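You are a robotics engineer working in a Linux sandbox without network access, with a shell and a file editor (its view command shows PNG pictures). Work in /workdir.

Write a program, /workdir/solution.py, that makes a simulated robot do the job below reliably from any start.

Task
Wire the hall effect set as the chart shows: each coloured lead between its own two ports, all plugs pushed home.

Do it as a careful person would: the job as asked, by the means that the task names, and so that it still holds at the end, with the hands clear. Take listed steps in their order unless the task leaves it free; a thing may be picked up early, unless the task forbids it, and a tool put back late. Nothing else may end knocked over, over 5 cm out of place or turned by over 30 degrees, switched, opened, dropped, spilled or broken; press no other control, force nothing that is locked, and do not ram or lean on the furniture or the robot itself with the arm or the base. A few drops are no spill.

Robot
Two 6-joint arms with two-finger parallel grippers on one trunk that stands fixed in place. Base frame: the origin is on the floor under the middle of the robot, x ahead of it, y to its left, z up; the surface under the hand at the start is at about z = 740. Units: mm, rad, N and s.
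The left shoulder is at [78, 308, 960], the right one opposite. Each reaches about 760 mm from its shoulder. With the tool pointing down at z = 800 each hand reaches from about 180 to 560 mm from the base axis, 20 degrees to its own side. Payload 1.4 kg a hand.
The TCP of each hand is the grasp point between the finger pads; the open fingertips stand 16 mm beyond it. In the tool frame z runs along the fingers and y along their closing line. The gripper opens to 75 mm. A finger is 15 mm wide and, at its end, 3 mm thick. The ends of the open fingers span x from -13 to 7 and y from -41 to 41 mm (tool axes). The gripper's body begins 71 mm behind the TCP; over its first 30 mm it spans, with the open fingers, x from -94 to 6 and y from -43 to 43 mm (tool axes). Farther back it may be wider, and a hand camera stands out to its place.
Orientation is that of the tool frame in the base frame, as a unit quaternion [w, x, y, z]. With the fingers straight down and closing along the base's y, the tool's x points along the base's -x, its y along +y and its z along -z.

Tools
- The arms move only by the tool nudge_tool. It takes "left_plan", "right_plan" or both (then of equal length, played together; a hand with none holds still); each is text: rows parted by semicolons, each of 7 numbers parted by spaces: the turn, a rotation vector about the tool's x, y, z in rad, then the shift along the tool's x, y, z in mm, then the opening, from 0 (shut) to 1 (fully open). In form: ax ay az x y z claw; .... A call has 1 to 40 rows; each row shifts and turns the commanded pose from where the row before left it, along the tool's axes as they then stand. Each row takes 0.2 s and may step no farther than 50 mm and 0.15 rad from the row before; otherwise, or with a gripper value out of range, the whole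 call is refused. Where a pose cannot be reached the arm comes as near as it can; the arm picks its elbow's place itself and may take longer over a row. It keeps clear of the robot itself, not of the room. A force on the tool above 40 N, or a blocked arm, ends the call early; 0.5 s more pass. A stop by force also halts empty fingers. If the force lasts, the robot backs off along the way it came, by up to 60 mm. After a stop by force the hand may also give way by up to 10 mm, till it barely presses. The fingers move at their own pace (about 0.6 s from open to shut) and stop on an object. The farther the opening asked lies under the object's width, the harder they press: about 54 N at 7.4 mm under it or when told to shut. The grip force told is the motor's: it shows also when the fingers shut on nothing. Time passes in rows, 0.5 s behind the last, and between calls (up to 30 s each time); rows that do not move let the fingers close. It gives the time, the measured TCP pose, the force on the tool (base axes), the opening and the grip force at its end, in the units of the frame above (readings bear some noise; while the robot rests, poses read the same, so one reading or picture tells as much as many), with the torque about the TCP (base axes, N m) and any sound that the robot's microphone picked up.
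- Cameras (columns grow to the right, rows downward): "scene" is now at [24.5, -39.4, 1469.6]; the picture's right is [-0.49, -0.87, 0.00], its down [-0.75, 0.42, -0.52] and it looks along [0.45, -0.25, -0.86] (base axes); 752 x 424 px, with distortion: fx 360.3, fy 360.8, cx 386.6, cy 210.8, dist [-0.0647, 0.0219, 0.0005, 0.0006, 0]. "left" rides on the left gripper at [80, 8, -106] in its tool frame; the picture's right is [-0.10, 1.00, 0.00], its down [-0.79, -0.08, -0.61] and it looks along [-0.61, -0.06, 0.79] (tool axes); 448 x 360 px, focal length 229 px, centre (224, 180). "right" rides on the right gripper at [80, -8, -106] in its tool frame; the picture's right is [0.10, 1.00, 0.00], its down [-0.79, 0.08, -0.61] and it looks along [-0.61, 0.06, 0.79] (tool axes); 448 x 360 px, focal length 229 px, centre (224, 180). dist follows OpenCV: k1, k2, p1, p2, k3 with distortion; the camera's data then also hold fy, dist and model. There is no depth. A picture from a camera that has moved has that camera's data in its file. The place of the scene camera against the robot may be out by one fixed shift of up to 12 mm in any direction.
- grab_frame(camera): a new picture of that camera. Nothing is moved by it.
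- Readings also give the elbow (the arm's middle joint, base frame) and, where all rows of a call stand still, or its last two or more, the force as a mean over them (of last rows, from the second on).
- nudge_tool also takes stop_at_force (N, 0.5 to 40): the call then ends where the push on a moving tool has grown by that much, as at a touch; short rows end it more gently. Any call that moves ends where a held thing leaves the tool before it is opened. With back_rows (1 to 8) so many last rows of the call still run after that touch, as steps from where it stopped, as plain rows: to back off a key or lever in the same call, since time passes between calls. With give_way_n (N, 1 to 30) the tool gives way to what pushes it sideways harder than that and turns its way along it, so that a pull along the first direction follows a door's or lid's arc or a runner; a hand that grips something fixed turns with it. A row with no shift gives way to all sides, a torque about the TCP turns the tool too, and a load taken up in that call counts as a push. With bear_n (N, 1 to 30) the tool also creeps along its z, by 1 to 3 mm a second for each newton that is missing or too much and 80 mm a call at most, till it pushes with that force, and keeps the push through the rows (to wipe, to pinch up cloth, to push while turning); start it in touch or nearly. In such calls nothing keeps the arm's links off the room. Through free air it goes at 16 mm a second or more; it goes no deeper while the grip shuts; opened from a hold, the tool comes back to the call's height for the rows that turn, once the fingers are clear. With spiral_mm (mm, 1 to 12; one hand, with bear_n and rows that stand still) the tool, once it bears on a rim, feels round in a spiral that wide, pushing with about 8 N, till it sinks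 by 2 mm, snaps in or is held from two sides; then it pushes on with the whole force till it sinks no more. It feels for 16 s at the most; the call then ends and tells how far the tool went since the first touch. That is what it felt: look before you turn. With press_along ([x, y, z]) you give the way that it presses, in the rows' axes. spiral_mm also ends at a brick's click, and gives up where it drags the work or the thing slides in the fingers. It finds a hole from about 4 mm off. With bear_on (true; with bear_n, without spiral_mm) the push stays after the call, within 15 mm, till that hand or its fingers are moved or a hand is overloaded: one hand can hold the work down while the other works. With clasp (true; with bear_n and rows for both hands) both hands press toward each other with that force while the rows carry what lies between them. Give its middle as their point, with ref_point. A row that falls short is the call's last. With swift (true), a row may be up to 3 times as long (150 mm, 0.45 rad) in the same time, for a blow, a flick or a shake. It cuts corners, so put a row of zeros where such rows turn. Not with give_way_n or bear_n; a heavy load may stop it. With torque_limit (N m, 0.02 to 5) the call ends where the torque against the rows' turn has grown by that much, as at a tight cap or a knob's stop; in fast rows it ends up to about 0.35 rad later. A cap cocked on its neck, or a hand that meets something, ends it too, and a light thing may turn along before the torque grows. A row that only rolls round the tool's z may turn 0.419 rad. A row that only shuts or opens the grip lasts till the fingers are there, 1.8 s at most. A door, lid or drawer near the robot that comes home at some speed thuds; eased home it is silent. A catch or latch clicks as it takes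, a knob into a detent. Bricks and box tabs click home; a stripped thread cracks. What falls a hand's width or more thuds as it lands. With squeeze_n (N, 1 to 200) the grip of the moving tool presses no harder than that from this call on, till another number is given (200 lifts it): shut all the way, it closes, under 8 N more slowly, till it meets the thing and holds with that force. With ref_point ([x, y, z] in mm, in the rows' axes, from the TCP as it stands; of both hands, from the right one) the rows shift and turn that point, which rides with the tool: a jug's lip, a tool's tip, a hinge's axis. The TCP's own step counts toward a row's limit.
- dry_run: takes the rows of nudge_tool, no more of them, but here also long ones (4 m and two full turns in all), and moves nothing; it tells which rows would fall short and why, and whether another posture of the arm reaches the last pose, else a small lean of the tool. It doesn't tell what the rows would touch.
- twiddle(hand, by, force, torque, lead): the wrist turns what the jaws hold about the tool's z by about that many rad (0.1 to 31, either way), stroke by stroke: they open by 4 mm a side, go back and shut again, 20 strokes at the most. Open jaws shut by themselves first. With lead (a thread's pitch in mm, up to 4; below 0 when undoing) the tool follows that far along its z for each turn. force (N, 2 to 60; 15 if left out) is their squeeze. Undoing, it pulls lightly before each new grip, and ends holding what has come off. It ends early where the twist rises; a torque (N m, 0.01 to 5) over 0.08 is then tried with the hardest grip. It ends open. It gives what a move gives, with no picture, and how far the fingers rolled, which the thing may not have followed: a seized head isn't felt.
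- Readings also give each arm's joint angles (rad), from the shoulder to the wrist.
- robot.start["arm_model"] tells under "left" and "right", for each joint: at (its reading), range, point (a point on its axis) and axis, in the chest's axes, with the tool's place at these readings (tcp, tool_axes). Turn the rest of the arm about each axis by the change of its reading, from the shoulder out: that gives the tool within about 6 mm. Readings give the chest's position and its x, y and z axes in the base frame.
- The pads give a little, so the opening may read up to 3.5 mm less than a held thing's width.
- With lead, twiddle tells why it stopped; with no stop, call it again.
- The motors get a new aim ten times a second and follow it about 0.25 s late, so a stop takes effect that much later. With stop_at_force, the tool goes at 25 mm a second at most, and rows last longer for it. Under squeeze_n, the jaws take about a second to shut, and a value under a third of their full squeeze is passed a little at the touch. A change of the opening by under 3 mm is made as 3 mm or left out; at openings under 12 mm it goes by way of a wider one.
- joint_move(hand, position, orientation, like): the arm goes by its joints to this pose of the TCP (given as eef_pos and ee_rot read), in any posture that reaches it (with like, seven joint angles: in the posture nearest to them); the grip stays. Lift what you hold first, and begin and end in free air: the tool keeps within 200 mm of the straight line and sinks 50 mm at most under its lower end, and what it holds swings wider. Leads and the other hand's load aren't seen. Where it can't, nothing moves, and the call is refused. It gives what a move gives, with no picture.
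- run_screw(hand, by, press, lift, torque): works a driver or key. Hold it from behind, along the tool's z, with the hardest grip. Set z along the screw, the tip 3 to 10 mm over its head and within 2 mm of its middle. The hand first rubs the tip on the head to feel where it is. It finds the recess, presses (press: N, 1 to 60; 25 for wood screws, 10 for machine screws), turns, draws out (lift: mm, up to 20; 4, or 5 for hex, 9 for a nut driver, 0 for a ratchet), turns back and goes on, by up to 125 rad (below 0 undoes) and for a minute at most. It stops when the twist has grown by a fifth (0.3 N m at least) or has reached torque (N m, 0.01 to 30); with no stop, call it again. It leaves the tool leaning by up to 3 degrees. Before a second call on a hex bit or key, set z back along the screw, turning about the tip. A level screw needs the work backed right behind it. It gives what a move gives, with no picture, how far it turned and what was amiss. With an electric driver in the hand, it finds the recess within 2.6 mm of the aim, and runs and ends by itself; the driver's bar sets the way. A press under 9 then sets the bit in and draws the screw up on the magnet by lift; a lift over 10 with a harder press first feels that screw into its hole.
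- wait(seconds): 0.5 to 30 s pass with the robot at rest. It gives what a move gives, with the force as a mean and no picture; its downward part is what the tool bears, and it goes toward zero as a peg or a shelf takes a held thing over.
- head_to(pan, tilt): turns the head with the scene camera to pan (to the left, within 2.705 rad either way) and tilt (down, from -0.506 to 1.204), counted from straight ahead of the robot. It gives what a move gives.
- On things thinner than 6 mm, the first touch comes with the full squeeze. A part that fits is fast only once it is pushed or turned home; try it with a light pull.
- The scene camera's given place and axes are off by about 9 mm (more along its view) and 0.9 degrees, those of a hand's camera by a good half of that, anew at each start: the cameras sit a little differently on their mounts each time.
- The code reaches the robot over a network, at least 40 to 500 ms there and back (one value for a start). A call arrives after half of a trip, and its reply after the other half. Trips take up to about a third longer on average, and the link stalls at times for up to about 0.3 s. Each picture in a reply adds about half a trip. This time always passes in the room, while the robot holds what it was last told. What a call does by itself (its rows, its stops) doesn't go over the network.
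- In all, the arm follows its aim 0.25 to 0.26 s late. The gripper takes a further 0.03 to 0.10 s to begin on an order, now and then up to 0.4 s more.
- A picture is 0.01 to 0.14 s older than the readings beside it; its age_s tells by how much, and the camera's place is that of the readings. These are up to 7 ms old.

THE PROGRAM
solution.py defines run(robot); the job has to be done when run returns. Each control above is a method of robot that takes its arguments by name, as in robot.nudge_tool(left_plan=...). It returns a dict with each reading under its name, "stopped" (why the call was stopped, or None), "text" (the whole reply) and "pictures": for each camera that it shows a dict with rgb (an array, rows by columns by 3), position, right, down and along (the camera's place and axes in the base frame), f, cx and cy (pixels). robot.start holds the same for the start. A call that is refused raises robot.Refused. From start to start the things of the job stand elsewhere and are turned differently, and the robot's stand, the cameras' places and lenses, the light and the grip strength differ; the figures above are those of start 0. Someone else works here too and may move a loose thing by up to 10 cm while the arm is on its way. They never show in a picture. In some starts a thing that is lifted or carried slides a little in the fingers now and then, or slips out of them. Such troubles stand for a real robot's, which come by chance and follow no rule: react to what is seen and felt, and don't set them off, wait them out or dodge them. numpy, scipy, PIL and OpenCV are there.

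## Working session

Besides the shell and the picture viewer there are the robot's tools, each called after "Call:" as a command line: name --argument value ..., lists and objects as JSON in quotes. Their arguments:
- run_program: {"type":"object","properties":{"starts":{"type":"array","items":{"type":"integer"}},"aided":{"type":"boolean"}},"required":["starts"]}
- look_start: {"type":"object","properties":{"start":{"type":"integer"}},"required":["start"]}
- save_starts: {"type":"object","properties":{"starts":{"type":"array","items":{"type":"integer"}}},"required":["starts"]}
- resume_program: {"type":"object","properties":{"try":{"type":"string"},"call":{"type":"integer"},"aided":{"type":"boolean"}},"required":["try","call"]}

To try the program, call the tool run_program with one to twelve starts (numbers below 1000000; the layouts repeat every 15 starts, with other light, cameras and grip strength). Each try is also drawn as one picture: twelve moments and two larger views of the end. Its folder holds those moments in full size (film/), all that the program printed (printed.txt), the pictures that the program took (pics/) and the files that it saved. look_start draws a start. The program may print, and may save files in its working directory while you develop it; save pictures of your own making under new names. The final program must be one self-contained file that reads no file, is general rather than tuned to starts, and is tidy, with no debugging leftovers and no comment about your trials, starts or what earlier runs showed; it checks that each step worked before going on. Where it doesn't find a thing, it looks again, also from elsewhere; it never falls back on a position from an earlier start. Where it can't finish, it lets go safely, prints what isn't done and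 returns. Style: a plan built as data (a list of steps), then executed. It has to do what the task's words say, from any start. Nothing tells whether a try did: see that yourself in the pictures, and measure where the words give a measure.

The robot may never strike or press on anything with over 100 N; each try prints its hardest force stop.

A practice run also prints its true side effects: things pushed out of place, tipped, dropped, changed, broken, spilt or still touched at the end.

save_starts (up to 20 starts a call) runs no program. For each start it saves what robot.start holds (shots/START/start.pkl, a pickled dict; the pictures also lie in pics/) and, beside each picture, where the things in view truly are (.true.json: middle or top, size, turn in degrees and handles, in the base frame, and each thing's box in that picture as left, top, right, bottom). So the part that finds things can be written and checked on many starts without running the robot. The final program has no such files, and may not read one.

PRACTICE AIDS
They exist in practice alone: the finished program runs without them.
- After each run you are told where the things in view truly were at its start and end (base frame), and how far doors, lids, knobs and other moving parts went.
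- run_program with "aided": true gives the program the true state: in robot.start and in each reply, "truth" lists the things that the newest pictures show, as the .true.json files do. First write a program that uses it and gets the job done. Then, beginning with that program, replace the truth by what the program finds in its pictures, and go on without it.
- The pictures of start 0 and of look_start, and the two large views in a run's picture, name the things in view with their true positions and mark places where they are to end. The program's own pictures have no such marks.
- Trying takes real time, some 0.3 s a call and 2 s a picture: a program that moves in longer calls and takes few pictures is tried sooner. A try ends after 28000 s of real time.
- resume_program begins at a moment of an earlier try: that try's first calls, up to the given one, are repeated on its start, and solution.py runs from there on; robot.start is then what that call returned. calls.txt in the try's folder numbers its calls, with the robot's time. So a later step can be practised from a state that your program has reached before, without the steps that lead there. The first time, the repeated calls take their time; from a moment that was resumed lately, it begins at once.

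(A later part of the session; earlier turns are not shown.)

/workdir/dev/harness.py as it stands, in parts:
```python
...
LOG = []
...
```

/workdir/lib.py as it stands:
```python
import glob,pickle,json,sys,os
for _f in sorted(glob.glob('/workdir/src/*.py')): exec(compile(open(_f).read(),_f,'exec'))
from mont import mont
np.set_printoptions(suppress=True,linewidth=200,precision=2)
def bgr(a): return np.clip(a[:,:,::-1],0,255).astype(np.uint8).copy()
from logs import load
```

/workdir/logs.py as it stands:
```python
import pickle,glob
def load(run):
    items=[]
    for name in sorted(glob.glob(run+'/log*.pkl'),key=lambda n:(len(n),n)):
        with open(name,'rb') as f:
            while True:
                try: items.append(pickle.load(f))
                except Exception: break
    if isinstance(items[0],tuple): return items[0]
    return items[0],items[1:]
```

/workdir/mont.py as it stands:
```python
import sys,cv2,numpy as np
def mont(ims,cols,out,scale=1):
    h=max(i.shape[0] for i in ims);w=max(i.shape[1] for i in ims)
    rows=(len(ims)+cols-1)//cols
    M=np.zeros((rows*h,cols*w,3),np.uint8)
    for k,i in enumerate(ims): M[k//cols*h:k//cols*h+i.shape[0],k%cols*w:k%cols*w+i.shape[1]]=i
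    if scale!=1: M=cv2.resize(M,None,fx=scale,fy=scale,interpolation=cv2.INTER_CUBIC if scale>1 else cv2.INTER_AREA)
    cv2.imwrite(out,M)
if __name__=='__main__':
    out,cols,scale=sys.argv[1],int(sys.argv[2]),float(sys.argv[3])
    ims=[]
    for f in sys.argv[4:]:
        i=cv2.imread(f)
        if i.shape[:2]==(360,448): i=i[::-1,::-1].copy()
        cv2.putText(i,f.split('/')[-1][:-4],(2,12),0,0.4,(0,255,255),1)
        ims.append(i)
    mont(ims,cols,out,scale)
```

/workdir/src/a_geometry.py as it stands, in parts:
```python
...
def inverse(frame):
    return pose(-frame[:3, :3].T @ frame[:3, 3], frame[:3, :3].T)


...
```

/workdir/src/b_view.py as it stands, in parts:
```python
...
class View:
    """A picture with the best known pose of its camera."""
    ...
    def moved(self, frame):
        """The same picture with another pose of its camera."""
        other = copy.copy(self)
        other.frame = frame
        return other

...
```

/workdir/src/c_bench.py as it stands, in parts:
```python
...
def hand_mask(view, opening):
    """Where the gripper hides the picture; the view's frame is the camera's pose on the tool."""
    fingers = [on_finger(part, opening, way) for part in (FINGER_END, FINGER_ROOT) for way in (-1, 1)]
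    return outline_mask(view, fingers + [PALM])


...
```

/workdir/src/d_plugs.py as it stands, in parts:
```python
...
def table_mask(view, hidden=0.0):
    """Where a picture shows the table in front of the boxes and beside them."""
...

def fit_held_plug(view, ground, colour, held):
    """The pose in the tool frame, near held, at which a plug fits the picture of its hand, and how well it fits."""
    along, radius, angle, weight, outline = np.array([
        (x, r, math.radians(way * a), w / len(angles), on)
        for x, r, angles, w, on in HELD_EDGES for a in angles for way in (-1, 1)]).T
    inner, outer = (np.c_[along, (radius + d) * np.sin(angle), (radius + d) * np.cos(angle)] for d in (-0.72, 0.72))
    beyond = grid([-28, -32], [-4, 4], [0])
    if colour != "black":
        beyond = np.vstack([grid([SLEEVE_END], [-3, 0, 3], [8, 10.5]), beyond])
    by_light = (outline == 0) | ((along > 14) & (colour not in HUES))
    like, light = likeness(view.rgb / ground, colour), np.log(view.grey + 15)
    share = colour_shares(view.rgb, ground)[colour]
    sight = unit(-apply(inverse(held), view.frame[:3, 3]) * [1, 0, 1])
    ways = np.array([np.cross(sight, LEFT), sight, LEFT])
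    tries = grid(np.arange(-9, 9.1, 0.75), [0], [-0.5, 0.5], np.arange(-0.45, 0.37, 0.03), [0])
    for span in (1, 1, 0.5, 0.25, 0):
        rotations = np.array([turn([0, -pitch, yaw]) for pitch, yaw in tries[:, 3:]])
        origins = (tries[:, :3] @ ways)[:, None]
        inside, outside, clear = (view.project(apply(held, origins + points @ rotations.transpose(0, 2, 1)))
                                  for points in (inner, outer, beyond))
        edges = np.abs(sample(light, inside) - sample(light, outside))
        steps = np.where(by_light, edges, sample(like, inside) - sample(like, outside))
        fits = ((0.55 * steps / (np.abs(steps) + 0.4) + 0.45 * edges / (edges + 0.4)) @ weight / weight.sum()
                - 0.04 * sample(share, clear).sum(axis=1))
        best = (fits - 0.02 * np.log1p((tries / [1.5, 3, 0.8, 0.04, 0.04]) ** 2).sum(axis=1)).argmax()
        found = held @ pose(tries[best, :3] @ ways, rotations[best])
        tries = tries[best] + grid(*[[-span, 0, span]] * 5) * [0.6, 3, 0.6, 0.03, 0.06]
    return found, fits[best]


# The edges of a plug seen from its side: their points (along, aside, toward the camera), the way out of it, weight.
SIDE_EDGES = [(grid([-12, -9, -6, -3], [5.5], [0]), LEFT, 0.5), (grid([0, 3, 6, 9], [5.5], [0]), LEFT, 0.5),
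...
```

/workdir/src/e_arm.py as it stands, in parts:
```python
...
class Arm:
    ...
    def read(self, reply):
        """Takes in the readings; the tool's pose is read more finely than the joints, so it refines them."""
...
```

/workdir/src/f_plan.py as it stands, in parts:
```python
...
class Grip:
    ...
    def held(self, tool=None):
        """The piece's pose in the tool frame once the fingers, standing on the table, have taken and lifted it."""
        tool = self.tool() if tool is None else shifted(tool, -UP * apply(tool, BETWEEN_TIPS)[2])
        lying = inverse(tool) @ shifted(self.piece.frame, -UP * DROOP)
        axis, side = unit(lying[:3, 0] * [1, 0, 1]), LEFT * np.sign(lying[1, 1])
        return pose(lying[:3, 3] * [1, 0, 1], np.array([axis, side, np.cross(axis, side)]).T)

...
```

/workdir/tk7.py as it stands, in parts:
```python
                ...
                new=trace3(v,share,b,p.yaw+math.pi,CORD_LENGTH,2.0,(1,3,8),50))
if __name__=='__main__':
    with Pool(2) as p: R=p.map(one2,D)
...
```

```bash
cd /workdir; for s in $(seq 172 183); do echo "== $s"; grep -E "lead:|Could not|Not done|stands|MOVED|press_again|reseat|start_over|clear|heard|stopped|UNSEATED" runs/056_start$s/printed.txt | cut -c1-150; done; python3 green.py 056
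```

```text
== 172
blue lead: the hand is held back by 17 mm
[568 #318] reseat 7
blue lead: the fingers found no plug in port 4
    476 stopped in row 7 (left hand): the force on the tool passed its limit at 40 N (the readings are from 
    home 14:12.0 17:12.8 20:13.3 22:13.8 24:13.4 UNSEATED
green lead: the plug stands in port GUARD short of home
[863 #482] reseat 0
[913 #506] press_again 0
[972 #535] press_again 5
[1030 #562] press_again 8
== 173
black lead: the black plug at -65, -89, turned 2 cannot be taken as it lies
== 174
    166 stopped in row 2 (right hand): the force on the tool passed its limit at 40 N (the readings are from
    346 stopped in row 2 (right hand): the force on the tool passed its limit at 40 N (the readings are from
== 175
white lead: the plug did not go into port FIELD as it was held
white lead: the plug did not go into port FIELD as it was held
white lead: the plug did not go into port FIELD as it was held
white lead: the plug did not go into port FIELD as it was held
== 176
green lead: the green plug at -134, 141, turned 72 lies too close to another cord
    296 stopped in row 7 (left hand): the force on the tool passed its limit at 40 N (the readings are from 
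blue lead: the plug did not go into port 4 as it was held
[760 #430] press_again 0
== 177
    home 14:8.7(-5) 17:8.9(-5) 20:9.2(-4) 22:9.6(-4) 24:9.7(-4) UNSEATED
black lead: the plug stands in port OUT- short of home
[321 #196] reseat 2
    223 stopped in row 2 (right hand): the force on the tool passed its limit at 40 N (the readings are from
    313 stopped in row 8 (right hand): the force on the tool passed its limit at 40 N (the readings are from
    351 stopped in row 2 (right hand): the force on the tool passed its limit at 40 N (the readings are from
[858 #496] press_again 3
== 178
    217 stopped in row 1 (right hand): the force on the tool passed its limit at 40 N (the readings are from
white lead: the white plug at -123, -159, turned 22 lies too close to another cord
white lead: the white plug at -122, -159, turned 23 lies too close to another cord
green lead: the hand is held back by 17 mm
[762 #441] reseat 0
green lead: the fingers found no plug in port GUARD
[882 #510] press_again 5
== 179
== 180
    123 stopped in row 2 (right hand): the force on the tool passed its limit at 40 N (the readings are from
black lead: the black plug at -50, 12, turned -17 is not there
[750 #443] press_again 8
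== 181
== 182
green lead: the green plug at -166, 22, turned -87 lies too close to another cord
[787 #459] press_again 0
== 183
    238 stopped in row 2 (right hand): the force on the tool passed its limit at 40 N (the readings are from
green lead: the plug did not go into port GUARD as it was held
green lead: the green plug at -130, 227, turned -117 lies too close to another cord
green lead: the green plug at -131, 226, turned -117 lies too close to another cord
[768 #464] press_again 5
```

View /workdir/v/a.png

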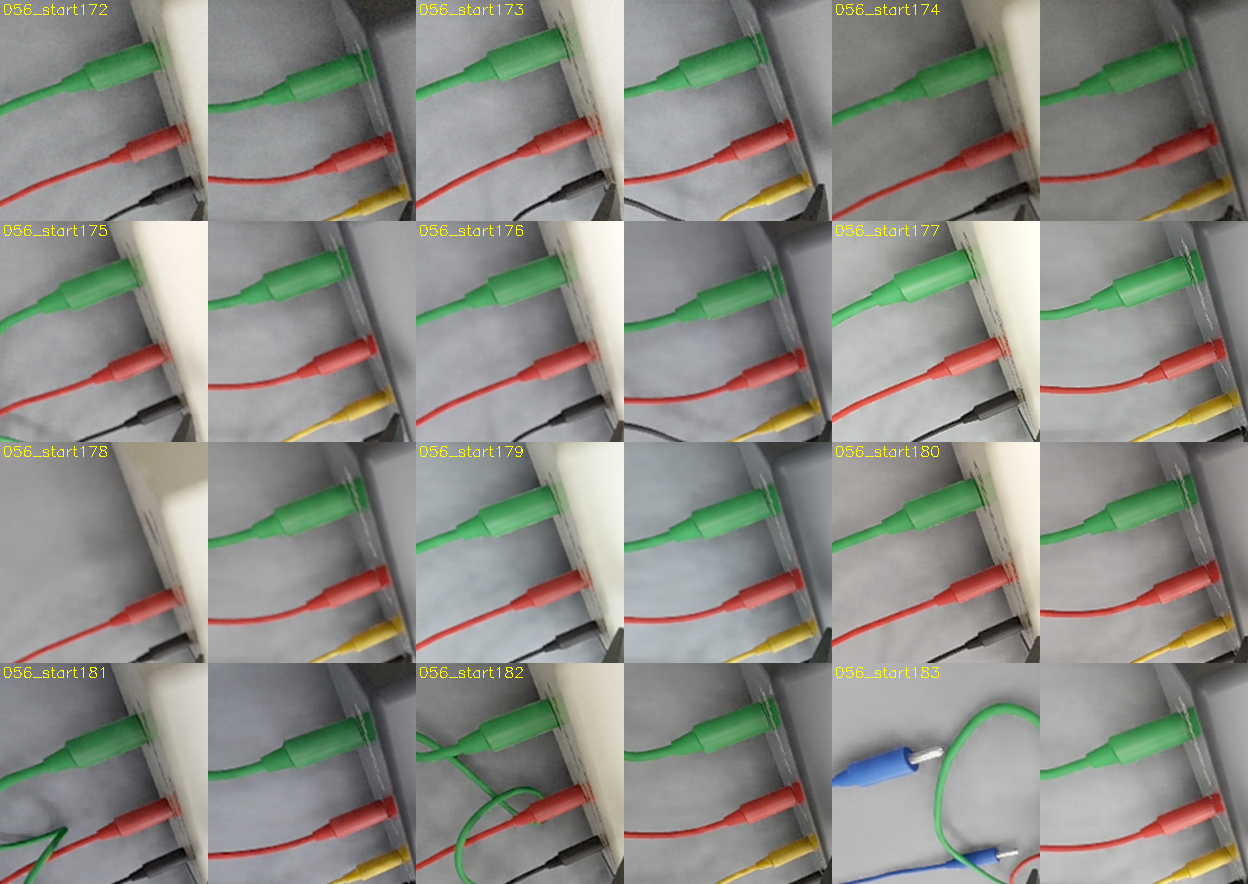

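```bash
cd /workdir; cat green.py; echo; sed -n '/#4[0-9][0-9]\] pick.*green/,$p' runs/056_start178/printed.txt | cut -c1-220 | head -40; echo ======; grep -n "white" -A4 runs/056_start175/printed.txt | cut -c1-230 | head -70
```

```text
# green.py NNN : for each run the last left-hand inspection pictures of GUARD and SHIELD, and the end frame
import glob, sys, json, cv2, numpy as np
rows = []
for run in sorted(glob.glob('runs/%s_*' % sys.argv[1]), key=lambda r: int(r.split('start')[1])):
    pics = sorted(glob.glob(run + '/pics/*_left.json'), key=lambda p: int(p.split('/')[-1].split('_')[0]))
    insp = []
    for p in pics:
        j = json.load(open(p)); j = j.get('camera', j)
        if abs(j['right'][0]) > 0.8 and j['along'][2] < -0.3: insp.append((p, j['position'][1]))
    last = insp[-1][1]
    def widest(group):
        top = max(y for _, y in group[-3:]); return [p for p, y in group[-3:] if y > top - 6][-1]
    a, b = widest([e for e in insp if e[1] - last > 110]), widest([e for e in insp if abs(e[1] - last) < 60])
    tiles = []
    for p in (a, b):
        im = cv2.imread(p[:-4] + 'png'); im = (255 * (im / 255.) ** .6).astype(np.uint8)
        tiles.append(cv2.resize(im[0:170, 50:210], None, fx=1.3, fy=1.3, interpolation=cv2.INTER_CUBIC))
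    t = np.hstack(tiles); cv2.putText(t, run[5:], (2, 14), 0, .5, (0, 255, 255), 1); rows.append(t)
while len(rows) % 3: rows.append(rows[0] * 0)
cv2.imwrite('v/a.png', np.vstack([np.hstack(rows[k:k + 3]) for k in range(0, len(rows), 3)]))

[714 #415] pick right green plug at -216, 257, turned 81 tilt 0.7 back False cost 2.1
[729 #422] insert 0
    try GUARD #425 fit 0.49 pitch 0 pin [-2.2 -0.3 -2.1] sock 0 roll 0.55 touch [3.6 0.9 3.5]  3:5.0 11:6.3 13W:3.6 miss
    astray #433 right now [ -1.  -5. -16.]
green lead: the hand is held back by 17 mm
[751 #435] set_down right green plug at -208, 263, turned 81 tilt 0.7 back False cost 2.3
[762 #441] reseat 0
    astray #451 left now [-2.  2. -2.]
    gaps #463 GUARD ? OUT+ -0.05 OUT- 0.05
green lead: the fingers found no plug in port GUARD
[801 #466] pick right green plug at -213, 255, turned 82 tilt 0.7 back False cost 7.1
    astray #467 right now [-0.  2.  1.]
[818 #475] insert 0
    try GUARD #478 fit 0.48 pitch 1 pin [-2.1  0.4 -1.6] sock 0 roll 0.55 touch [ 3.  -0.6  0.7]  3:5.3 11:6.3 13W:14.8 IN
    home 14:16.3 17:20.2! 17:20.0!
    gaps #500 GUARD -0.13 OUT+ -0.03 OUT- 0.16
    gaps #510 SHIELD -0.13 1 0.00 2 0.88
[882 #510] press_again 5
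    gaps #533 SHIELD -0.01 1 -0.01 2 0.91
    gaps #540 3 -0.07 4 -0.09 PROBE 0.63
    astray #546 right now [ 3. -2. -1.]
    gaps #549 HI 0.04 LO -0.00 FIELD -0.04
                                                                                                                                                                                                                            
FILLED 12 time 962 calls 551
======
18:[255 #160] pick right white plug at -136, 27, turned -21 tilt 0.5 back False cost 2.3
19-[269 #167] lift_out [ -71.1  -277.74  465.  ]
20-[282 #171] insert 8
21-    try PROBE #173 fit 0.58 pitch -7 pin [-0.9 -0.1 -3.5] sock 2 roll 0.0 touch [2.7 0.4 0.2] ([477.0, -222.0, 775.0], -89.0, 97) 3:3.6(-15) 11:11.2(-6) IN
22-    home 14:17.5!(0) 14:17.5!(0)
23:[308 #187] pick right white plug at -143, -243, turned -39 tilt 0.5 back False cost 1.0
24-[320 #194] insert 11
25-    look #197 fit 0.59 pitch -21 pin [-1.3 -0.3 -7.5] sock 0 ([450.0, -402.0, 778.0], -92.0, 90) 9.6
26:[324 #197] set_down right white plug at -111, -270, turned 0 tilt 0.5 back False cost 1.2
27:white lead: the plug did not go into port FIELD as it was held
28:[337 #206] pick right white plug at -111, -267, turned -33 tilt 0.5 back False cost 0.9
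29-[349 #213] insert 11
30-    look #216 fit 0.59 pitch -20 pin [-1.1  0.1 -7.1] sock 0 ([451.0, -402.0, 777.0], -92.0, 90) 9.6
31:[353 #216] set_down right white plug at -126, -225, turned 0 tilt 0.5 back False cost 1.0
32:white lead: the plug did not go into port FIELD as it was held
33:[368 #227] pick right white plug at -128, -219, turned -25 tilt 0.5 back False cost 0.9
34-[381 #234] insert 11
35-    try FIELD #237 fit 0.57 pitch -18 pin [-1.4  0.2 -7.5] sock 0 roll 0.0 touch [ 3.3  0.1 -0.3] ([478.0, -401.0, 774.0], -87.0, 109) 3:3.2(-15) 11:2.9(-14) miss
36-    try FIELD #244 fit 0.57 pitch -0 pin [-0.7 -0.1  0.9] sock 0 roll 0.0 touch [ 1.1  0.3 -2.1] ([479.0, -400.0, 772.0], -86.0, 112) 3:0.9(-14) 11:0.4(-14) miss
37-    try FIELD #251 fit 0.57 pitch -0 pin [-0.6 -0.4  1.9] sock 0 roll 0.0 touch [ 2.  1. -0.] ([479.0, -400.0, 773.0], -85.0, 113) 3:1.7(-14) 11:1.1(-14) miss
--
42:[453 #285] set_down right white plug at -127, -360, turned 0 tilt 0.5 back False cost 1.0
43:white lead: the plug did not go into port FIELD as it was held
44:[465 #294] pick right white plug at -129, -353, turned -41 tilt 0.5 back False cost 0.9
45-[477 #301] insert 11
46-    look #304 fit 0.57 pitch -20 pin [-1.4  0.2 -7.7] sock 0 ([444.0, -401.0, 772.0], -92.0, 90) 9.6
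47:[481 #304] set_down right white plug at -127, -270, turned 0 tilt 0.5 back False cost 1.0
48:white lead: the plug did not go into port FIELD as it was held
49:[494 #313] pick right white plug at -128, -265, turned -27 tilt 0.5 back False cost 0.8
50-[507 #320] insert 11
51-    try FIELD #323 fit 0.59 pitch -18 pin [-1.   0.2 -6.6] sock 0 roll 0.0 touch [ 1.2  0.4 -0.8] ([478.0, -400.0, 774.0], -87.0, 108) 3:0.8(-15) 11:0.0(-15) miss
52-    try FIELD #330 fit 0.58 pitch -0 pin [-0.4  0.1 -1. ] sock 0 roll 0.0 touch [-0.2 -1.1 -2.9] ([477.0, -402.0, 772.0], -90.0, 90) 3:-0.1(-16) 11:-0.6(-16) miss
53-    try FIELD #337 fit 0.60 pitch -18 pin [-1.7  0.1 -6.3] sock 0 roll 0.0 touch [ 0.7 -0.3  1.9] ([478.0, -401.0, 776.0], -87.0, 108) 3:0.4(-15) 11:-0.5(-15) miss
```

```bash
cd /workdir; for p in 038 039 040 050 055 056; do echo $p $(cat runs/${p}_*/printed.txt | grep -c "did not go into") $(grep -l "did not go into" runs/${p}_*/printed.txt | wc -l) misses $(cat runs/${p}_*/printed.txt | grep -c " miss$") tries $(cat runs/${p}_*/printed.txt | grep -c "^    try "); done; sed -n '35,62p' runs/056_start175/printed.txt | cut -c1-210; ls runs/056_start175/pics | grep png | sed -n '25,50p' | tr '\n' ' '; cat hp.py
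```

```text
038 0 0 misses 34 tries 180
039 2 2 misses 0 tries 0
040 3 3 misses 0 tries 0
050 2 2 misses 33 tries 183
055 1 1 misses 31 tries 175
056 6 3 misses 38 tries 182
    try FIELD #237 fit 0.57 pitch -18 pin [-1.4  0.2 -7.5] sock 0 roll 0.0 touch [ 3.3  0.1 -0.3] ([478.0, -401.0, 774.0], -87.0, 109) 3:3.2(-15) 11:2.9(-14) miss
    try FIELD #244 fit 0.57 pitch -0 pin [-0.7 -0.1  0.9] sock 0 roll 0.0 touch [ 1.1  0.3 -2.1] ([479.0, -400.0, 772.0], -86.0, 112) 3:0.9(-14) 11:0.4(-14) miss
    try FIELD #251 fit 0.57 pitch -0 pin [-0.6 -0.4  1.9] sock 0 roll 0.0 touch [ 2.  1. -0.] ([479.0, -400.0, 773.0], -85.0, 113) 3:1.7(-14) 11:1.1(-14) miss
    try FIELD #258 fit 0.55 pitch -0 pin [-0.6  0.   2.6] sock 0 roll 0.0 touch [ 2.6 -1.6 -1.6] ([480.0, -402.0, 772.0], -85.0, 116) 3:2.4(-14) 11:1.7(-14) miss
    try FIELD #265 fit 0.56 pitch 0 pin [-0.7 -0.1  0.4] sock 0 roll 0.0 touch [ 0.7  1.9 -4.2] ([479.0, -399.0, 769.0], -85.0, 116) 3:0.4(-14) 11:0.5(-13) miss
    try FIELD #272 fit 0.54 pitch 1 pin [-0.7  0.1  2.1] sock 0 roll 0.0 touch [ 1.9  0.6 -0.5] ([480.0, -400.0, 772.0], -85.0, 119) 3:1.8(-13) 11:1.1(-13) miss
    try FIELD #279 fit 0.49 pitch 2 pin [-0.7 -0.1  2.3] sock 0 roll 0.0 touch [ 2.3 -1.4  0.3] ([480.0, -402.0, 773.0], -84.0, 120) 3:2.4(-13) 11:1.5(-13) miss
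[453 #285] set_down right white plug at -127, -360, turned 0 tilt 0.5 back False cost 1.0
white lead: the plug did not go into port FIELD as it was held
[465 #294] pick right white plug at -129, -353, turned -41 tilt 0.5 back False cost 0.9
[477 #301] insert 11
    look #304 fit 0.57 pitch -20 pin [-1.4  0.2 -7.7] sock 0 ([444.0, -401.0, 772.0], -92.0, 90) 9.6
[481 #304] set_down right white plug at -127, -270, turned 0 tilt 0.5 back False cost 1.0
white lead: the plug did not go into port FIELD as it was held
[494 #313] pick right white plug at -128, -265, turned -27 tilt 0.5 back False cost 0.8
[507 #320] insert 11
    try FIELD #323 fit 0.59 pitch -18 pin [-1.   0.2 -6.6] sock 0 roll 0.0 touch [ 1.2  0.4 -0.8] ([478.0, -400.0, 774.0], -87.0, 108) 3:0.8(-15) 11:0.0(-15) miss
    try FIELD #330 fit 0.58 pitch -0 pin [-0.4  0.1 -1. ] sock 0 roll 0.0 touch [-0.2 -1.1 -2.9] ([477.0, -402.0, 772.0], -90.0, 90) 3:-0.1(-16) 11:-0.6(-16) miss
    try FIELD #337 fit 0.60 pitch -18 pin [-1.7  0.1 -6.3] sock 0 roll 0.0 touch [ 0.7 -0.3  1.9] ([478.0, -401.0, 776.0], -87.0, 108) 3:0.4(-15) 11:-0.5(-15) miss
    try FIELD #344 fit 0.58 pitch -0 pin [-0.4 -0.1 -0.8] sock 0 roll 0.0 touch [ 1.2 -0.4  0.9] ([478.0, -401.0, 776.0], -90.0, 90) 3:2.2(-14) 11:8.6(-7) IN
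    home 14:11.3(-4) 17:15.4!(0) 17:15.3!(0)
[572 #362] pick left black plug at -63, 101, turned -1 tilt 0.5 back False cost 1.0
[587 #369] lift_out [-80.99  21.46 465.  ]
[598 #372] insert 2
    try OUT- #374 fit 0.43 pitch -1 pin [ 1.3  0.2 -1.2] sock 4 roll 0.0 touch [ 2.3 -0.   0.7] ([479.0, 90.0, 776.0], -90.0, 91) 3:3.1(-12) 11:8.3(-6) IN
    home 14:10.3(-5) 17:11.2(-4) 20:15.2!(0) 20:15.8!(0)
[633 #392] pick right black plug at -161, 48, turned -49 tilt 0.5 back False cost 1.6
[647 #399] insert 6
117_scene.png 121_left.png 133_left.png 148_scene.png 151_right.png 160_right.png 187_scene.png 188_scene.png 192_right.png 204_right.png 218_scene.png 221_right.png 230_right.png 238_scene.png 241_right.png 249_right.png 260_scene.png 263_right.png 271_right.png 279_right.png 286_right.png 294_right.png 301_right.png 309_right.png 316_right.png 331_scene.png # hp.py run:call ... : whole hand pictures (upright) at or after a call
from lib import *
ims=[];cache={}
for a in sys.argv[1:]:
    run,call=a.split(':'); run='runs/'+run.replace('_','_start')
    if run not in cache: cache={run:load(run)}
    st,LOG=cache[run]
    l=next(l for l in LOG if l['kind']=='pic' and l['call']>=int(call))
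    im=np.clip(np.asarray(l['pic']['rgb'],np.float32)/255,0,1)**0.6*255
    im=bgr(im)
    if l['cam']!='scene': im=im[::-1,::-1].copy()
    im=cv2.resize(im,None,fx=1.5,fy=1.5,interpolation=cv2.INTER_CUBIC)
    cv2.putText(im,f"{a} {l['call']}",(2,12),0,.5,(0,255,255),1); ims.append(im)
mont(ims,2,'v/a.png')
```

```bash
cd /workdir; cat an8.py; cat th4.py | head -50; ls /tmp/*.pkl *.pkl; cat mkheld.py
```

```text
# an8.py run:call ... : crops of the held plug
from lib import *
ims=[];cache={}
for a in sys.argv[1:]:
    run,call=a.split(':'); run='runs/'+run.replace('_','_start')
    if run not in cache: cache={run:load(run)}
    st,LOG=cache[run]
    l=next(l for l in LOG if l['kind']=='pic' and 'held' in l and l['call']>=int(call))
    v=View(l['pic'],l['mount']); c=v.project(l['held'][:3,3]); x0,y0=int(c[0])-45,int(c[1])-85
    im=np.clip(v.rgb[y0:y0+135,x0:x0+90]/255,0,1)**0.6*255
    im=cv2.resize(bgr(im),None,fx=3,fy=3,interpolation=cv2.INTER_CUBIC)
    for al in (-25,-15,15,31):
        p=(v.project(apply(l['held'],[al,0,0]))-[x0,y0]+.5)*3-.5; cv2.circle(im,tuple(np.round(p).astype(int)),2,(255,0,255),-1)
    im=im[::-1,::-1].copy(); cv2.putText(im,f"{a} {l['call']} {l['true'] and l['true'][1:]}",(2,12),0,.42,(0,255,255),1); ims.append(im)
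mont(ims,6,'v/a.png')
from lib import *
D=pickle.load(open('v/held.pkl','rb')); ims=[]
for a in sys.argv[1:]:
    run,call=a.split(':'); d=[d for d in D if d['run']==run and d['call']==int(call)][0]
    v=View(d['pic'],d['mount']); m=table_mask(v.moved(d['tool']@d['mount']),hand_mask(v,10)); ground=np.median(v.rgb[m],axis=0)
    H,s=fit_held_plug(v,ground,d['colour'],d['held']@pose([0,0,-1.0]))
    c0=v.project(d['held'][:3,3]); x0,y0=int(c0[0])-25,int(c0[1])-38
    im=np.clip(v.rgb[y0:y0+66,x0:x0+50]/255,0,1)**0.8*255
    im=cv2.resize(bgr(im),None,fx=6,fy=6,interpolation=cv2.INTER_CUBIC)
    P=np.array([(x,r*math.sin(math.radians(w*a)),r*math.cos(math.radians(w*a))) for x,r,A,_,_ in HELD_EDGES for a in A for w in (-1,1)])
    for q in (v.project(apply(H,P))-[x0,y0]+.5)*6-.5: cv2.circle(im,tuple(np.round(q).astype(int)),2,(255,0,255),-1)
    im=im[::-1,::-1].copy(); cv2.putText(im,f"{a} {d['true'].round(1)}",(2,12),0,.38,(0,255,255),1); ims.append(im)
mont(ims,5,'v/a.png')
/tmp/an25_028_start52.pkl
/tmp/an25_028_start56.pkl
/tmp/an25_028_start60.pkl
/tmp/an25_030_start64.pkl
/tmp/an25_030_start68.pkl
/tmp/an25_030_start72.pkl
/tmp/an25_034_start88.pkl
/tmp/an25_034_start92.pkl
/tmp/an25_034_start96.pkl
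/tmp/an25_038_start112.pkl
/tmp/an25_038_start116.pkl
/tmp/an25_038_start120.pkl
/tmp/an30.pkl
/tmp/an31.pkl
/tmp/ba.pkl
/tmp/ba3.pkl
/tmp/ba4.pkl
/tmp/obs.pkl
/tmp/po.pkl
/tmp/tk2.pkl
/tmp/tk2_old.pkl
/tmp/tk3.pkl
/tmp/tk7.pkl
an18.pkl
an23_025.pkl
an23_028.pkl
an23_030.pkl
an23_034.pkl
gaps_025.pkl
ge2.pkl
from lib import *
D=[]
for run in sorted(sum([glob.glob('runs/%s_*'%r) for r in sys.argv[1:]],[])):
    st,LOG=load(run)
    T=[t for l in LOG for t in (l.get('truth') or []) if t['name'].endswith(' plug') and t['centre'][2]>773 and t['centre'][2]<778]
    # true bench from seated plugs
    last=[l for l in LOG if l['kind']=='pic' and l['cam']=='scene'][-1]['truth']
    S=[t for t in last if t['name'].endswith(' plug') and t['centre'][2]>773]
    if len(S)<4: continue
    fx=np.median([t['centre'][0] for t in S])+12
    ys=np.array([t['centre'][1] for t in S]); c=np.arange(-200,50,.5); y0=c[np.argmin([np.abs(ys[:,None]-k-PORTS[:,1]).min(1).sum() for k in c])]
    step=None
    for l in LOG:
        if l['kind']=='step': step=l
        if l['kind']=='pic' and 'held' in l:
            d=dict(run=run[5:].replace('start',''),call=l['call'],pic=l['pic'],mount=l['mount'],held=l['held0'],colour=l['colour'],tool=l['tool'],width=l['width'],step=step['name'],side=l['cam'],true=None)
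            if l['true'] and l['true'][2] is not None:
                P=l['tool']@l['held0']; ctr=np.array(l['true'][0])-[fx,y0,740.5]
                d['true']=np.r_[P[:3,:3].T@(ctr-apply(P,[3,0,0])), l['true'][2]-90-np.degrees(np.arcsin(P[2,0]))]
            D.append(d)
    print(run,fx,y0,len(D))
pickle.dump(D,open('v/held.pkl','wb'))
for s in ('pick','insert'):
    E=np.array([d['true'] for d in D if d['true'] is not None and d['step']==s]); print(s,len(E)); print(np.percentile(E,[5,25,50,75,95],axis=0))
```

```bash
cd /workdir; python3 an8.py 056_175:173 056_175:197 056_175:216 056_175:237 056_175:244 056_175:251 056_175:279 056_175:304 056_175:323 056_175:330 056_175:337 056_175:344
```

```text
(no output)
```

View /workdir/v/a.png

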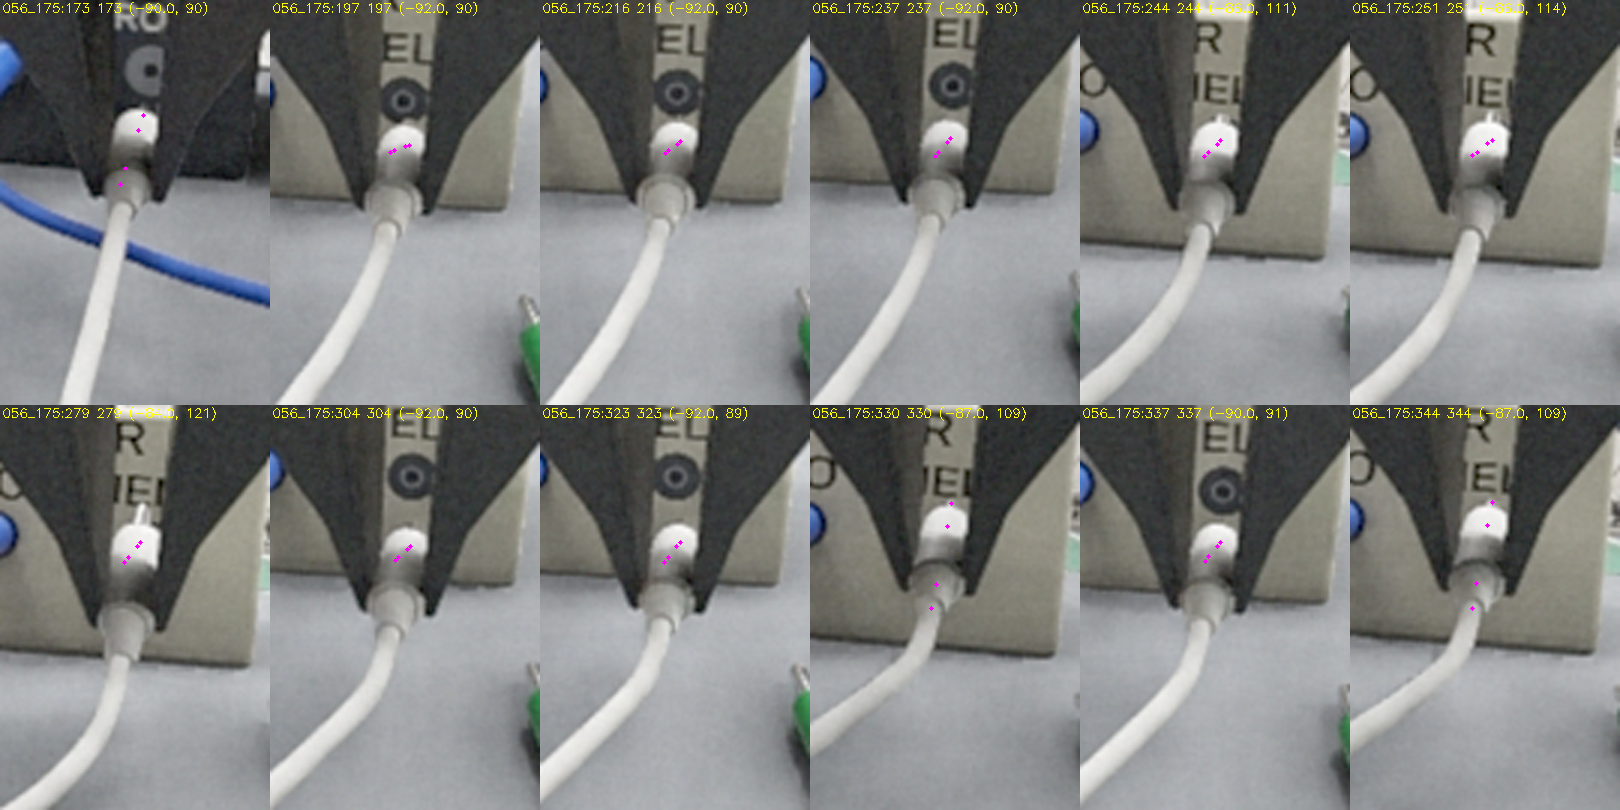

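```bash
cd /workdir; cat > mkheld2.py <<'E'
# held-plug pictures with the true pitch against the pose 'taken'
from lib import *
D=[]
for run in sorted(sum([glob.glob('runs/%s_*'%r) for r in sys.argv[1:]],[])):
    try: st,LOG=load(run)
    except Exception: continue
    first=False
    for l in LOG:
        if l['kind']=='step': first=True
        if l['kind']=='pic' and 'held' in l:
            v=View(l['pic'],l['mount']); m=table_mask(v.moved(l['tool']@l['mount']),hand_mask(v,l['width'])); ground=np.median(v.rgb[m],axis=0)
            d=dict(run=run[5:].replace('start',''),call=l['call'],pic=l['pic'],mount=l['mount'],held=l['held0'],seen=l['held'],fit=l['fit'],colour=l['colour'],tool=l['tool'],width=l['width'],first=first,ground=ground,true=None)
            first=False
            if l['true'] and l['true'][2] is not None:
                P=l['tool']@l['held0']; d['true']=l['true'][2]-90-np.degrees(np.arcsin(P[2,0]))
            D.append(d)
pickle.dump(D,open('/tmp/held2.pkl','wb')); print(len(D))
E
time python3 mkheld2.py 034 038 050 055 056; python3 - <<'E'
from lib import *
D=pickle.load(open('/tmp/held2.pkl','rb'))
for p in ('034','038','050','055','056'):
    E=[(d['true'],math.degrees(math.asin((inverse(d['held'])@d['seen'])[2,0])),d) for d in D if d['run'].startswith(p) and d['true'] is not None]
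    T=np.array([e[:2] for e in E]); err=T[:,1]-T[:,0]
    print(p,len(E),'true',np.percentile(T[:,0],[1,5,50,95,99]).round(0),'err',np.percentile(err,[1,5,50,95,99]).round(0),'big',[f"{d['run'][4:]}:{d['call']}{d['colour'][:3]} {t:.0f}/{s:.0f}" for t,s,d in E if abs(t-s)>9])
E
```

```text
917
034 162 true [-3. -1. -0.  2.  9.] err [-4. -3. -0.  1.  2.] big ['90:486yel 56/13']
038 150 true [-2. -1. -0.  1.  4.] err [-4. -2. -0.  1.  2.] big []
050 154 true [-10.  -4.  -0.   3.  11.] err [-4. -2.  0.  2.  5.] big ['154:113bla -10/-0']
055 146 true [-4. -1. -0.  1.  2.] err [-5. -2. -0.  1.  2.] big []
056 153 true [-2. -1. -0.  4. 28.] err [-28. -20.  -0.   1.   3.] big ['175:197whi -0/-21', '175:216whi -0/-20', '175:237whi -0/-18', '175:244whi 21/-0', '175:251whi 24/-0', '175:258whi 26/-0', '175:265whi 26/0', '175:272whi 30/1', '175:279whi 32/2', '175:304whi 0/-20', '175:323whi -0/-18', '175:337whi 0/-18']
real	0m18.246s
user	0m14.068s
sys	0m4.161s
```

```bash
cd /workdir; ls -la v/held.pkl; cat > th5.py <<'E'
from lib import *
import inspect
from multiprocessing import Pool
src=open('src/d_plugs.py').read(); body=src[src.index('def fit_held_plug'):src.index('# The edges of a plug seen from its side')]
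def variant(*subs):
    b=body
    for o,n in subs:
        assert o in b,o; b=b.replace(o,n)
    g=dict(globals()); exec(b,g); return g['fit_held_plug']
prior="0.02 * np.log1p((tries / [1.5, 3, 0.8, 0.04, 0.04]) ** 2).sum(axis=1)"
V={'old':variant(),
   'near':variant(("np.arange(-0.45, 0.37, 0.03)","np.arange(-0.09, 0.1, 0.03)"),("np.arange(-9, 9.1, 0.75)","np.arange(-3, 3.1, 0.75)")),
   'lim':variant(("np.arange(-0.45, 0.37, 0.03)","np.arange(-0.24, 0.37, 0.03)")),
   'p1':variant((prior,prior+" - 0.6 * np.maximum(-0.15 - tries[:, 3], 0)")),
   'p2':variant((prior,prior+" - 1.2 * np.maximum(-0.15 - tries[:, 3], 0)"))}
D=pickle.load(open('/tmp/held2.pkl','rb'))
O=pickle.load(open('v/held.pkl','rb'))
for d in O:
    if d['true'] is not None and abs(d['true'][3])>6:
        v=View(d['pic'],d['mount']); m=table_mask(v.moved(d['tool']@d['mount']),hand_mask(v,10))
        D.append(dict(d,true=d['true'][3],ground=np.median(v.rgb[m],axis=0),seen=None))
def pitch(d,H): return math.degrees(math.asin((inverse(d['held'])@H)[2,0]))
D=[d for d in D if d['true'] is not None and (abs(d['true'])>6 or abs(pitch(d,d['seen'])-d['true'])>6)]
def one(d):
    v=View(d['pic'],d['mount']); out=[]
    for name,f in V.items():
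        H,s=f(v,d['ground'],d['colour'],d['held']); out.append(f"{name} {pitch(d,H):.0f} {s:.2f}")
    return f"{d['run']}:{d['call']} {d['colour'][:3]} true {d['true']:.0f} | "+' | '.join(out)
if __name__=='__main__':
    with Pool(2) as p: print(*p.map(one,D),sep='\n')
E
python3 th5.py | head -90
```

```text
ls: cannot access 'v/held.pkl': No such file or directory
Traceback (most recent call last):
  File "/workdir/th5.py", line 17, in <module>
    O=pickle.load(open('v/held.pkl','rb'))
                  ~~~~^^^^^^^^^^^^^^^^^^^
FileNotFoundError: [Errno 2] No such file or directory: 'v/held.pkl'
```

```bash
cd /workdir; ls runs | cut -c1-3 | uniq | tr '\n' ' '; for r in 016 017 023 025 028 030; do echo $r $(ls runs/${r}_*/log*.pkl 2>/dev/null | wc -l); done; python3 mkheld2.py 023 025 028 030 034 038 050 055 056; sed -i "/^O=pickle/,/D.append(dict(d,true/d" th5.py; python3 th5.py | head -90
```

```text
002 003 004 005 006 007 008 009 010 011 012 013 014 015 016 017 018 019 020 021 022 023 024 025 026 027 028 029 030 031 032 033 034 035 036 038 039 040 041 042 043 044 045 046 047 048 049 050 051 052 053 054 055 056 016 0
017 1
023 14
025 42
028 33
030 27
1735
023_32:125 whi true 11 | old 8 0.57 | near -0 0.26 | lim 8 0.57 | p1 8 0.57 | p2 8 0.57
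023_32:180 red true 45 | old 22 0.51 | near 0 0.33 | lim 22 0.51 | p1 22 0.51 | p2 22 0.51
023_34:217 bla true -1 | old -8 0.40 | near -2 0.33 | lim -8 0.40 | p1 -8 0.40 | p2 -8 0.40
023_34:321 red true -9 | old -4 0.55 | near -4 0.55 | lim -4 0.55 | p1 -4 0.55 | p2 -4 0.55
023_34:508 blu true 11 | old 9 0.53 | near 9 0.53 | lim 9 0.53 | p1 9 0.53 | p2 9 0.53
023_34:515 blu true 11 | old 9 0.52 | near 6 0.52 | lim 9 0.52 | p1 9 0.52 | p2 9 0.52
023_34:522 blu true 11 | old 9 0.53 | near 3 0.46 | lim 9 0.53 | p1 9 0.53 | p2 9 0.53
023_34:529 blu true 11 | old 8 0.52 | near 8 0.52 | lim 8 0.52 | p1 8 0.52 | p2 8 0.52
023_34:536 blu true 11 | old 10 0.52 | near 5 0.46 | lim 10 0.52 | p1 10 0.52 | p2 10 0.52
023_34:543 blu true 11 | old 9 0.52 | near 6 0.51 | lim 9 0.52 | p1 9 0.52 | p2 9 0.52
023_34:550 blu true 11 | old 9 0.51 | near 9 0.51 | lim 9 0.51 | p1 9 0.51 | p2 9 0.51
023_34:612 whi true 45 | old -1 0.34 | near 0 0.31 | lim -1 0.34 | p1 -1 0.34 | p2 -1 0.34
023_34:618 whi true 45 | old -1 0.36 | near 0 0.33 | lim -1 0.36 | p1 -1 0.36 | p2 -1 0.36
023_34:624 whi true 46 | old -1 0.37 | near 0 0.34 | lim -1 0.37 | p1 -1 0.37 | p2 -1 0.37
023_35:182 whi true -6 | old -21 0.58 | near -7 0.58 | lim -6 0.58 | p1 -6 0.58 | p2 -6 0.58
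023_35:224 whi true -9 | old -3 0.57 | near -3 0.57 | lim -3 0.57 | p1 -3 0.57 | p2 -3 0.57
023_35:231 whi true -8 | old -1 0.57 | near -1 0.57 | lim -1 0.57 | p1 -1 0.57 | p2 -1 0.57
023_35:427 yel true -9 | old -9 0.50 | near -9 0.50 | lim -9 0.50 | p1 -9 0.50 | p2 -9 0.50
023_35:434 yel true -9 | old -8 0.52 | near -8 0.52 | lim -8 0.52 | p1 -8 0.52 | p2 -8 0.52
023_36:393 yel true -12 | old -0 0.26 | near -0 0.26 | lim -0 0.26 | p1 -0 0.26 | p2 -0 0.26
023_38:376 whi true 8 | old -0 0.52 | near 0 0.52 | lim 0 0.52 | p1 -0 0.52 | p2 -0 0.52
023_38:383 whi true 9 | old 5 0.51 | near 5 0.51 | lim 5 0.51 | p1 5 0.51 | p2 5 0.51
023_38:390 whi true 9 | old 6 0.50 | near 7 0.50 | lim 6 0.50 | p1 6 0.50 | p2 6 0.50
023_38:590 yel true -7 | old -5 0.46 | near -5 0.46 | lim -5 0.46 | p1 -5 0.46 | p2 -5 0.46
025_40:883 yel true -9 | old -6 0.55 | near -6 0.55 | lim -6 0.55 | p1 -6 0.55 | p2 -6 0.55
025_47:293 red true -2 | old 15 0.49 | near -2 0.15 | lim 15 0.49 | p1 15 0.49 | p2 15 0.49
025_47:380 red true 7 | old -0 0.44 | near -0 0.44 | lim -0 0.44 | p1 -0 0.44 | p2 -0 0.44
025_48:320 whi true 7 | old 0 0.61 | near 0 0.61 | lim 0 0.61 | p1 0 0.61 | p2 0 0.61
025_48:338 whi true 6 | old 0 0.59 | near 0 0.59 | lim 0 0.59 | p1 0 0.59 | p2 0 0.59
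025_48:347 whi true 6 | old 1 0.59 | near 1 0.59 | lim 1 0.59 | p1 1 0.59 | p2 1 0.59
025_48:356 whi true 7 | old 1 0.59 | near 1 0.59 | lim 1 0.59 | p1 1 0.59 | p2 1 0.59
025_48:365 whi true 7 | old 1 0.59 | near 1 0.59 | lim 1 0.59 | p1 1 0.59 | p2 1 0.59
025_48:374 whi true 7 | old 2 0.59 | near 2 0.59 | lim 2 0.59 | p1 2 0.59 | p2 2 0.59
025_49:560 yel true -25 | old -25 0.37 | near -2 0.22 | lim -2 0.26 | p1 -2 0.26 | p2 -2 0.26
025_50:180 whi true -28 | old -26 0.53 | near -5 0.27 | lim -1 0.35 | p1 -1 0.35 | p2 -1 0.35
025_50:225 whi true -12 | old -12 0.60 | near -8 0.57 | lim -12 0.60 | p1 -8 0.57 | p2 -8 0.57
028_52:583 bla true -0 | old 6 0.43 | near -1 0.40 | lim 6 0.43 | p1 6 0.43 | p2 6 0.43
028_53:321 whi true 57 | old 1 0.21 | near 1 0.21 | lim 1 0.21 | p1 1 0.21 | p2 1 0.21
028_53:327 whi true 58 | old 3 0.21 | near 3 0.21 | lim 3 0.21 | p1 3 0.21 | p2 3 0.21
028_53:333 whi true 59 | old 2 0.22 | near 2 0.22 | lim 2 0.22 | p1 2 0.22 | p2 2 0.22
028_55:353 yel true -7 | old -4 0.58 | near -4 0.58 | lim -4 0.58 | p1 -4 0.58 | p2 -4 0.58
028_59:249 red true -7 | old -6 0.53 | near -6 0.53 | lim -6 0.53 | p1 -6 0.53 | p2 -6 0.53
028_61:264 blu true 9 | old 13 0.52 | near 5 0.28 | lim 13 0.52 | p1 13 0.52 | p2 13 0.52
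028_62:229 red true 43 | old 22 0.48 | near 10 0.45 | lim 22 0.48 | p1 22 0.48 | p2 22 0.48
028_62:247 red true 8 | old 9 0.49 | near 1 0.42 | lim 9 0.49 | p1 9 0.49 | p2 9 0.49
028_62:268 red true 8 | old 6 0.54 | near 6 0.54 | lim 6 0.54 | p1 6 0.54 | p2 6 0.54
028_62:275 red true 7 | old 6 0.50 | near 6 0.50 | lim 6 0.50 | p1 6 0.50 | p2 6 0.50
028_62:282 red true 8 | old 6 0.50 | near 6 0.50 | lim 6 0.50 | p1 6 0.50 | p2 6 0.50
028_62:302 red true 7 | old 6 0.52 | near 6 0.52 | lim 6 0.52 | p1 6 0.52 | p2 6 0.52
028_62:336 red true 6 | old 5 0.53 | near 5 0.53 | lim 5 0.53 | p1 5 0.53 | p2 5 0.53
028_62:363 red true 8 | old 11 0.52 | near 8 0.51 | lim 11 0.52 | p1 11 0.52 | p2 11 0.52
028_62:370 red true 9 | old 10 0.48 | near 8 0.46 | lim 10 0.48 | p1 10 0.48 | p2 10 0.48
028_62:377 red true 9 | old 10 0.49 | near 8 0.48 | lim 10 0.49 | p1 10 0.49 | p2 10 0.49
028_62:384 red true 9 | old 10 0.51 | near 8 0.50 | lim 10 0.51 | p1 10 0.51 | p2 10 0.51
028_62:391 red true 9 | old 8 0.49 | near 8 0.49 | lim 8 0.49 | p1 8 0.49 | p2 8 0.49
028_62:398 red true 9 | old 10 0.50 | near 8 0.50 | lim 10 0.50 | p1 10 0.50 | p2 10 0.50
028_62:418 red true 7 | old 8 0.50 | near 8 0.50 | lim 8 0.50 | p1 8 0.50 | p2 8 0.50
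028_63:130 bla true 1 | old -19 0.52 | near -1 0.34 | lim -3 0.49 | p1 -3 0.49 | p2 -3 0.49
028_63:454 blu true 7 | old 7 0.58 | near 7 0.58 | lim 7 0.58 | p1 7 0.58 | p2 7 0.58
028_63:461 blu true 8 | old 5 0.55 | near 5 0.55 | lim 5 0.55 | p1 5 0.55 | p2 5 0.55
028_63:468 blu true 7 | old 6 0.56 | near 6 0.56 | lim 6 0.56 | p1 6 0.56 | p2 6 0.56
028_63:475 blu true 7 | old 6 0.55 | near 6 0.55 | lim 6 0.55 | p1 6 0.55 | p2 6 0.55
030_64:211 red true -7 | old -7 0.53 | near -7 0.53 | lim -7 0.53 | p1 -7 0.53 | p2 -7 0.53
030_64:220 red true -7 | old -5 0.51 | near -5 0.51 | lim -5 0.51 | p1 -5 0.51 | p2 -5 0.51
030_64:227 red true -8 | old -7 0.53 | near -7 0.53 | lim -7 0.53 | p1 -7 0.53 | p2 -7 0.53
030_64:250 red true -8 | old -4 0.55 | near -4 0.55 | lim -4 0.55 | p1 -4 0.55 | p2 -4 0.55
030_65:167 whi true 54 | old -3 0.35 | near 1 0.29 | lim -3 0.35 | p1 -3 0.35 | p2 -3 0.35
030_65:187 whi true 83 | old -2 0.33 | near -1 0.25 | lim -2 0.33 | p1 -2 0.33 | p2 -2 0.33
030_65:207 whi true 85 | old -1 0.35 | near -1 0.27 | lim -1 0.35 | p1 -1 0.35 | p2 -1 0.35
030_69:344 bla true -3 | old 4 0.46 | near 4 0.46 | lim 4 0.46 | p1 4 0.46 | p2 4 0.46
030_70:342 yel true -8 | old -7 0.52 | near -4 0.50 | lim -7 0.52 | p1 -7 0.52 | p2 -7 0.52
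030_72:67 bla true -1 | old -16 0.36 | near -1 0.30 | lim -1 0.30 | p1 -1 0.30 | p2 -1 0.30
034_90:486 yel true 56 | old 13 0.36 | near -0 0.23 | lim 13 0.36 | p1 13 0.36 | p2 13 0.36
034_90:533 yel true -9 | old -6 0.54 | near -6 0.54 | lim -6 0.54 | p1 -6 0.54 | p2 -6 0.54
034_95:314 blu true 17 | old 11 0.46 | near 10 0.45 | lim 11 0.46 | p1 11 0.46 | p2 11 0.46
038_121:354 blu true -6 | old -5 0.51 | near -5 0.51 | lim -5 0.51 | p1 -5 0.51 | p2 -5 0.51
050_151:335 blu true 11 | old 10 0.49 | near 3 0.44 | lim 10 0.49 | p1 10 0.49 | p2 10 0.49
050_151:355 blu true 11 | old 10 0.48 | near 2 0.44 | lim 10 0.48 | p1 10 0.48 | p2 10 0.48
050_151:375 blu true 11 | old 10 0.47 | near 3 0.41 | lim 10 0.47 | p1 10 0.47 | p2 10 0.47
050_151:395 blu true 11 | old 10 0.47 | near 2 0.43 | lim 10 0.47 | p1 10 0.47 | p2 10 0.47
050_151:415 blu true 11 | old 8 0.48 | near 2 0.44 | lim 8 0.48 | p1 8 0.48 | p2 8 0.48
050_151:441 blu true 7 | old 4 0.53 | near 4 0.53 | lim 4 0.53 | p1 4 0.53 | p2 4 0.53
050_154:104 bla true -10 | old -5 0.46 | near -5 0.46 | lim -5 0.46 | p1 -5 0.46 | p2 -5 0.46
050_154:113 bla true -10 | old -0 0.47 | near -0 0.47 | lim -0 0.47 | p1 -0 0.47 | p2 -0 0.47
050_154:120 bla true -10 | old -6 0.45 | near 4 0.24 | lim -6 0.45 | p1 -6 0.45 | p2 -6 0.45
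050_155:367 blu true 6 | old 7 0.58 | near 7 0.58 | lim 7 0.58 | p1 7 0.58 | p2 7 0.58
050_155:412 blu true -7 | old -2 0.55 | near -2 0.55 | lim -2 0.55 | p1 -2 0.55 | p2 -2 0.55
050_156:351 whi true -14 | old -13 0.63 | near -2 0.56 | lim -13 0.63 | p1 -2 0.56 | p2 -2 0.56
050_159:427 yel true -6 | old -6 0.46 | near -6 0.47 | lim -6 0.46 | p1 -6 0.46 | p2 -6 0.46
055_168:352 whi true 0 | old -8 0.49 | near -3 0.47 | lim -8 0.49 | p1 -8 0.49 | p2 -8 0.49Exception ignored on flushing sys.stdout:
BrokenPipeError: [Errno 32] Broken pipe
```

```bash
cd /workdir; python3 th5.py | tail -n +91
```

```text
056_173:101 whi true 7 | old -1 0.61 | near -1 0.61 | lim -1 0.61 | p1 -1 0.61 | p2 -1 0.61
056_175:173 whi true -0 | old -7 0.58 | near -2 0.58 | lim -7 0.58 | p1 -7 0.58 | p2 -7 0.58
056_175:197 whi true -0 | old -21 0.59 | near -1 0.49 | lim -1 0.49 | p1 -1 0.49 | p2 -1 0.49
056_175:216 whi true -0 | old -20 0.59 | near -2 0.48 | lim -2 0.48 | p1 -2 0.48 | p2 -2 0.48
056_175:237 whi true -0 | old -18 0.57 | near -2 0.47 | lim -2 0.47 | p1 -2 0.47 | p2 -2 0.47
056_175:244 whi true 21 | old -0 0.57 | near -0 0.57 | lim -0 0.57 | p1 -0 0.57 | p2 -0 0.57
056_175:251 whi true 24 | old -0 0.57 | near -0 0.57 | lim -0 0.57 | p1 -0 0.57 | p2 -0 0.57
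056_175:258 whi true 26 | old -0 0.55 | near 0 0.55 | lim 0 0.55 | p1 -0 0.55 | p2 -0 0.55
056_175:265 whi true 26 | old 0 0.56 | near 0 0.56 | lim 0 0.56 | p1 0 0.56 | p2 0 0.56
056_175:272 whi true 30 | old 1 0.54 | near 1 0.54 | lim 1 0.54 | p1 1 0.54 | p2 1 0.54
056_175:279 whi true 32 | old 2 0.49 | near 2 0.49 | lim 2 0.49 | p1 2 0.49 | p2 2 0.49
056_175:304 whi true 0 | old -20 0.57 | near -2 0.48 | lim -15 0.54 | p1 -2 0.48 | p2 -2 0.48
056_175:323 whi true -0 | old -18 0.59 | near -0 0.48 | lim -0 0.48 | p1 -0 0.48 | p2 -0 0.48
056_175:337 whi true 0 | old -18 0.60 | near -2 0.50 | lim -2 0.50 | p1 -2 0.50 | p2 -2 0.50
```

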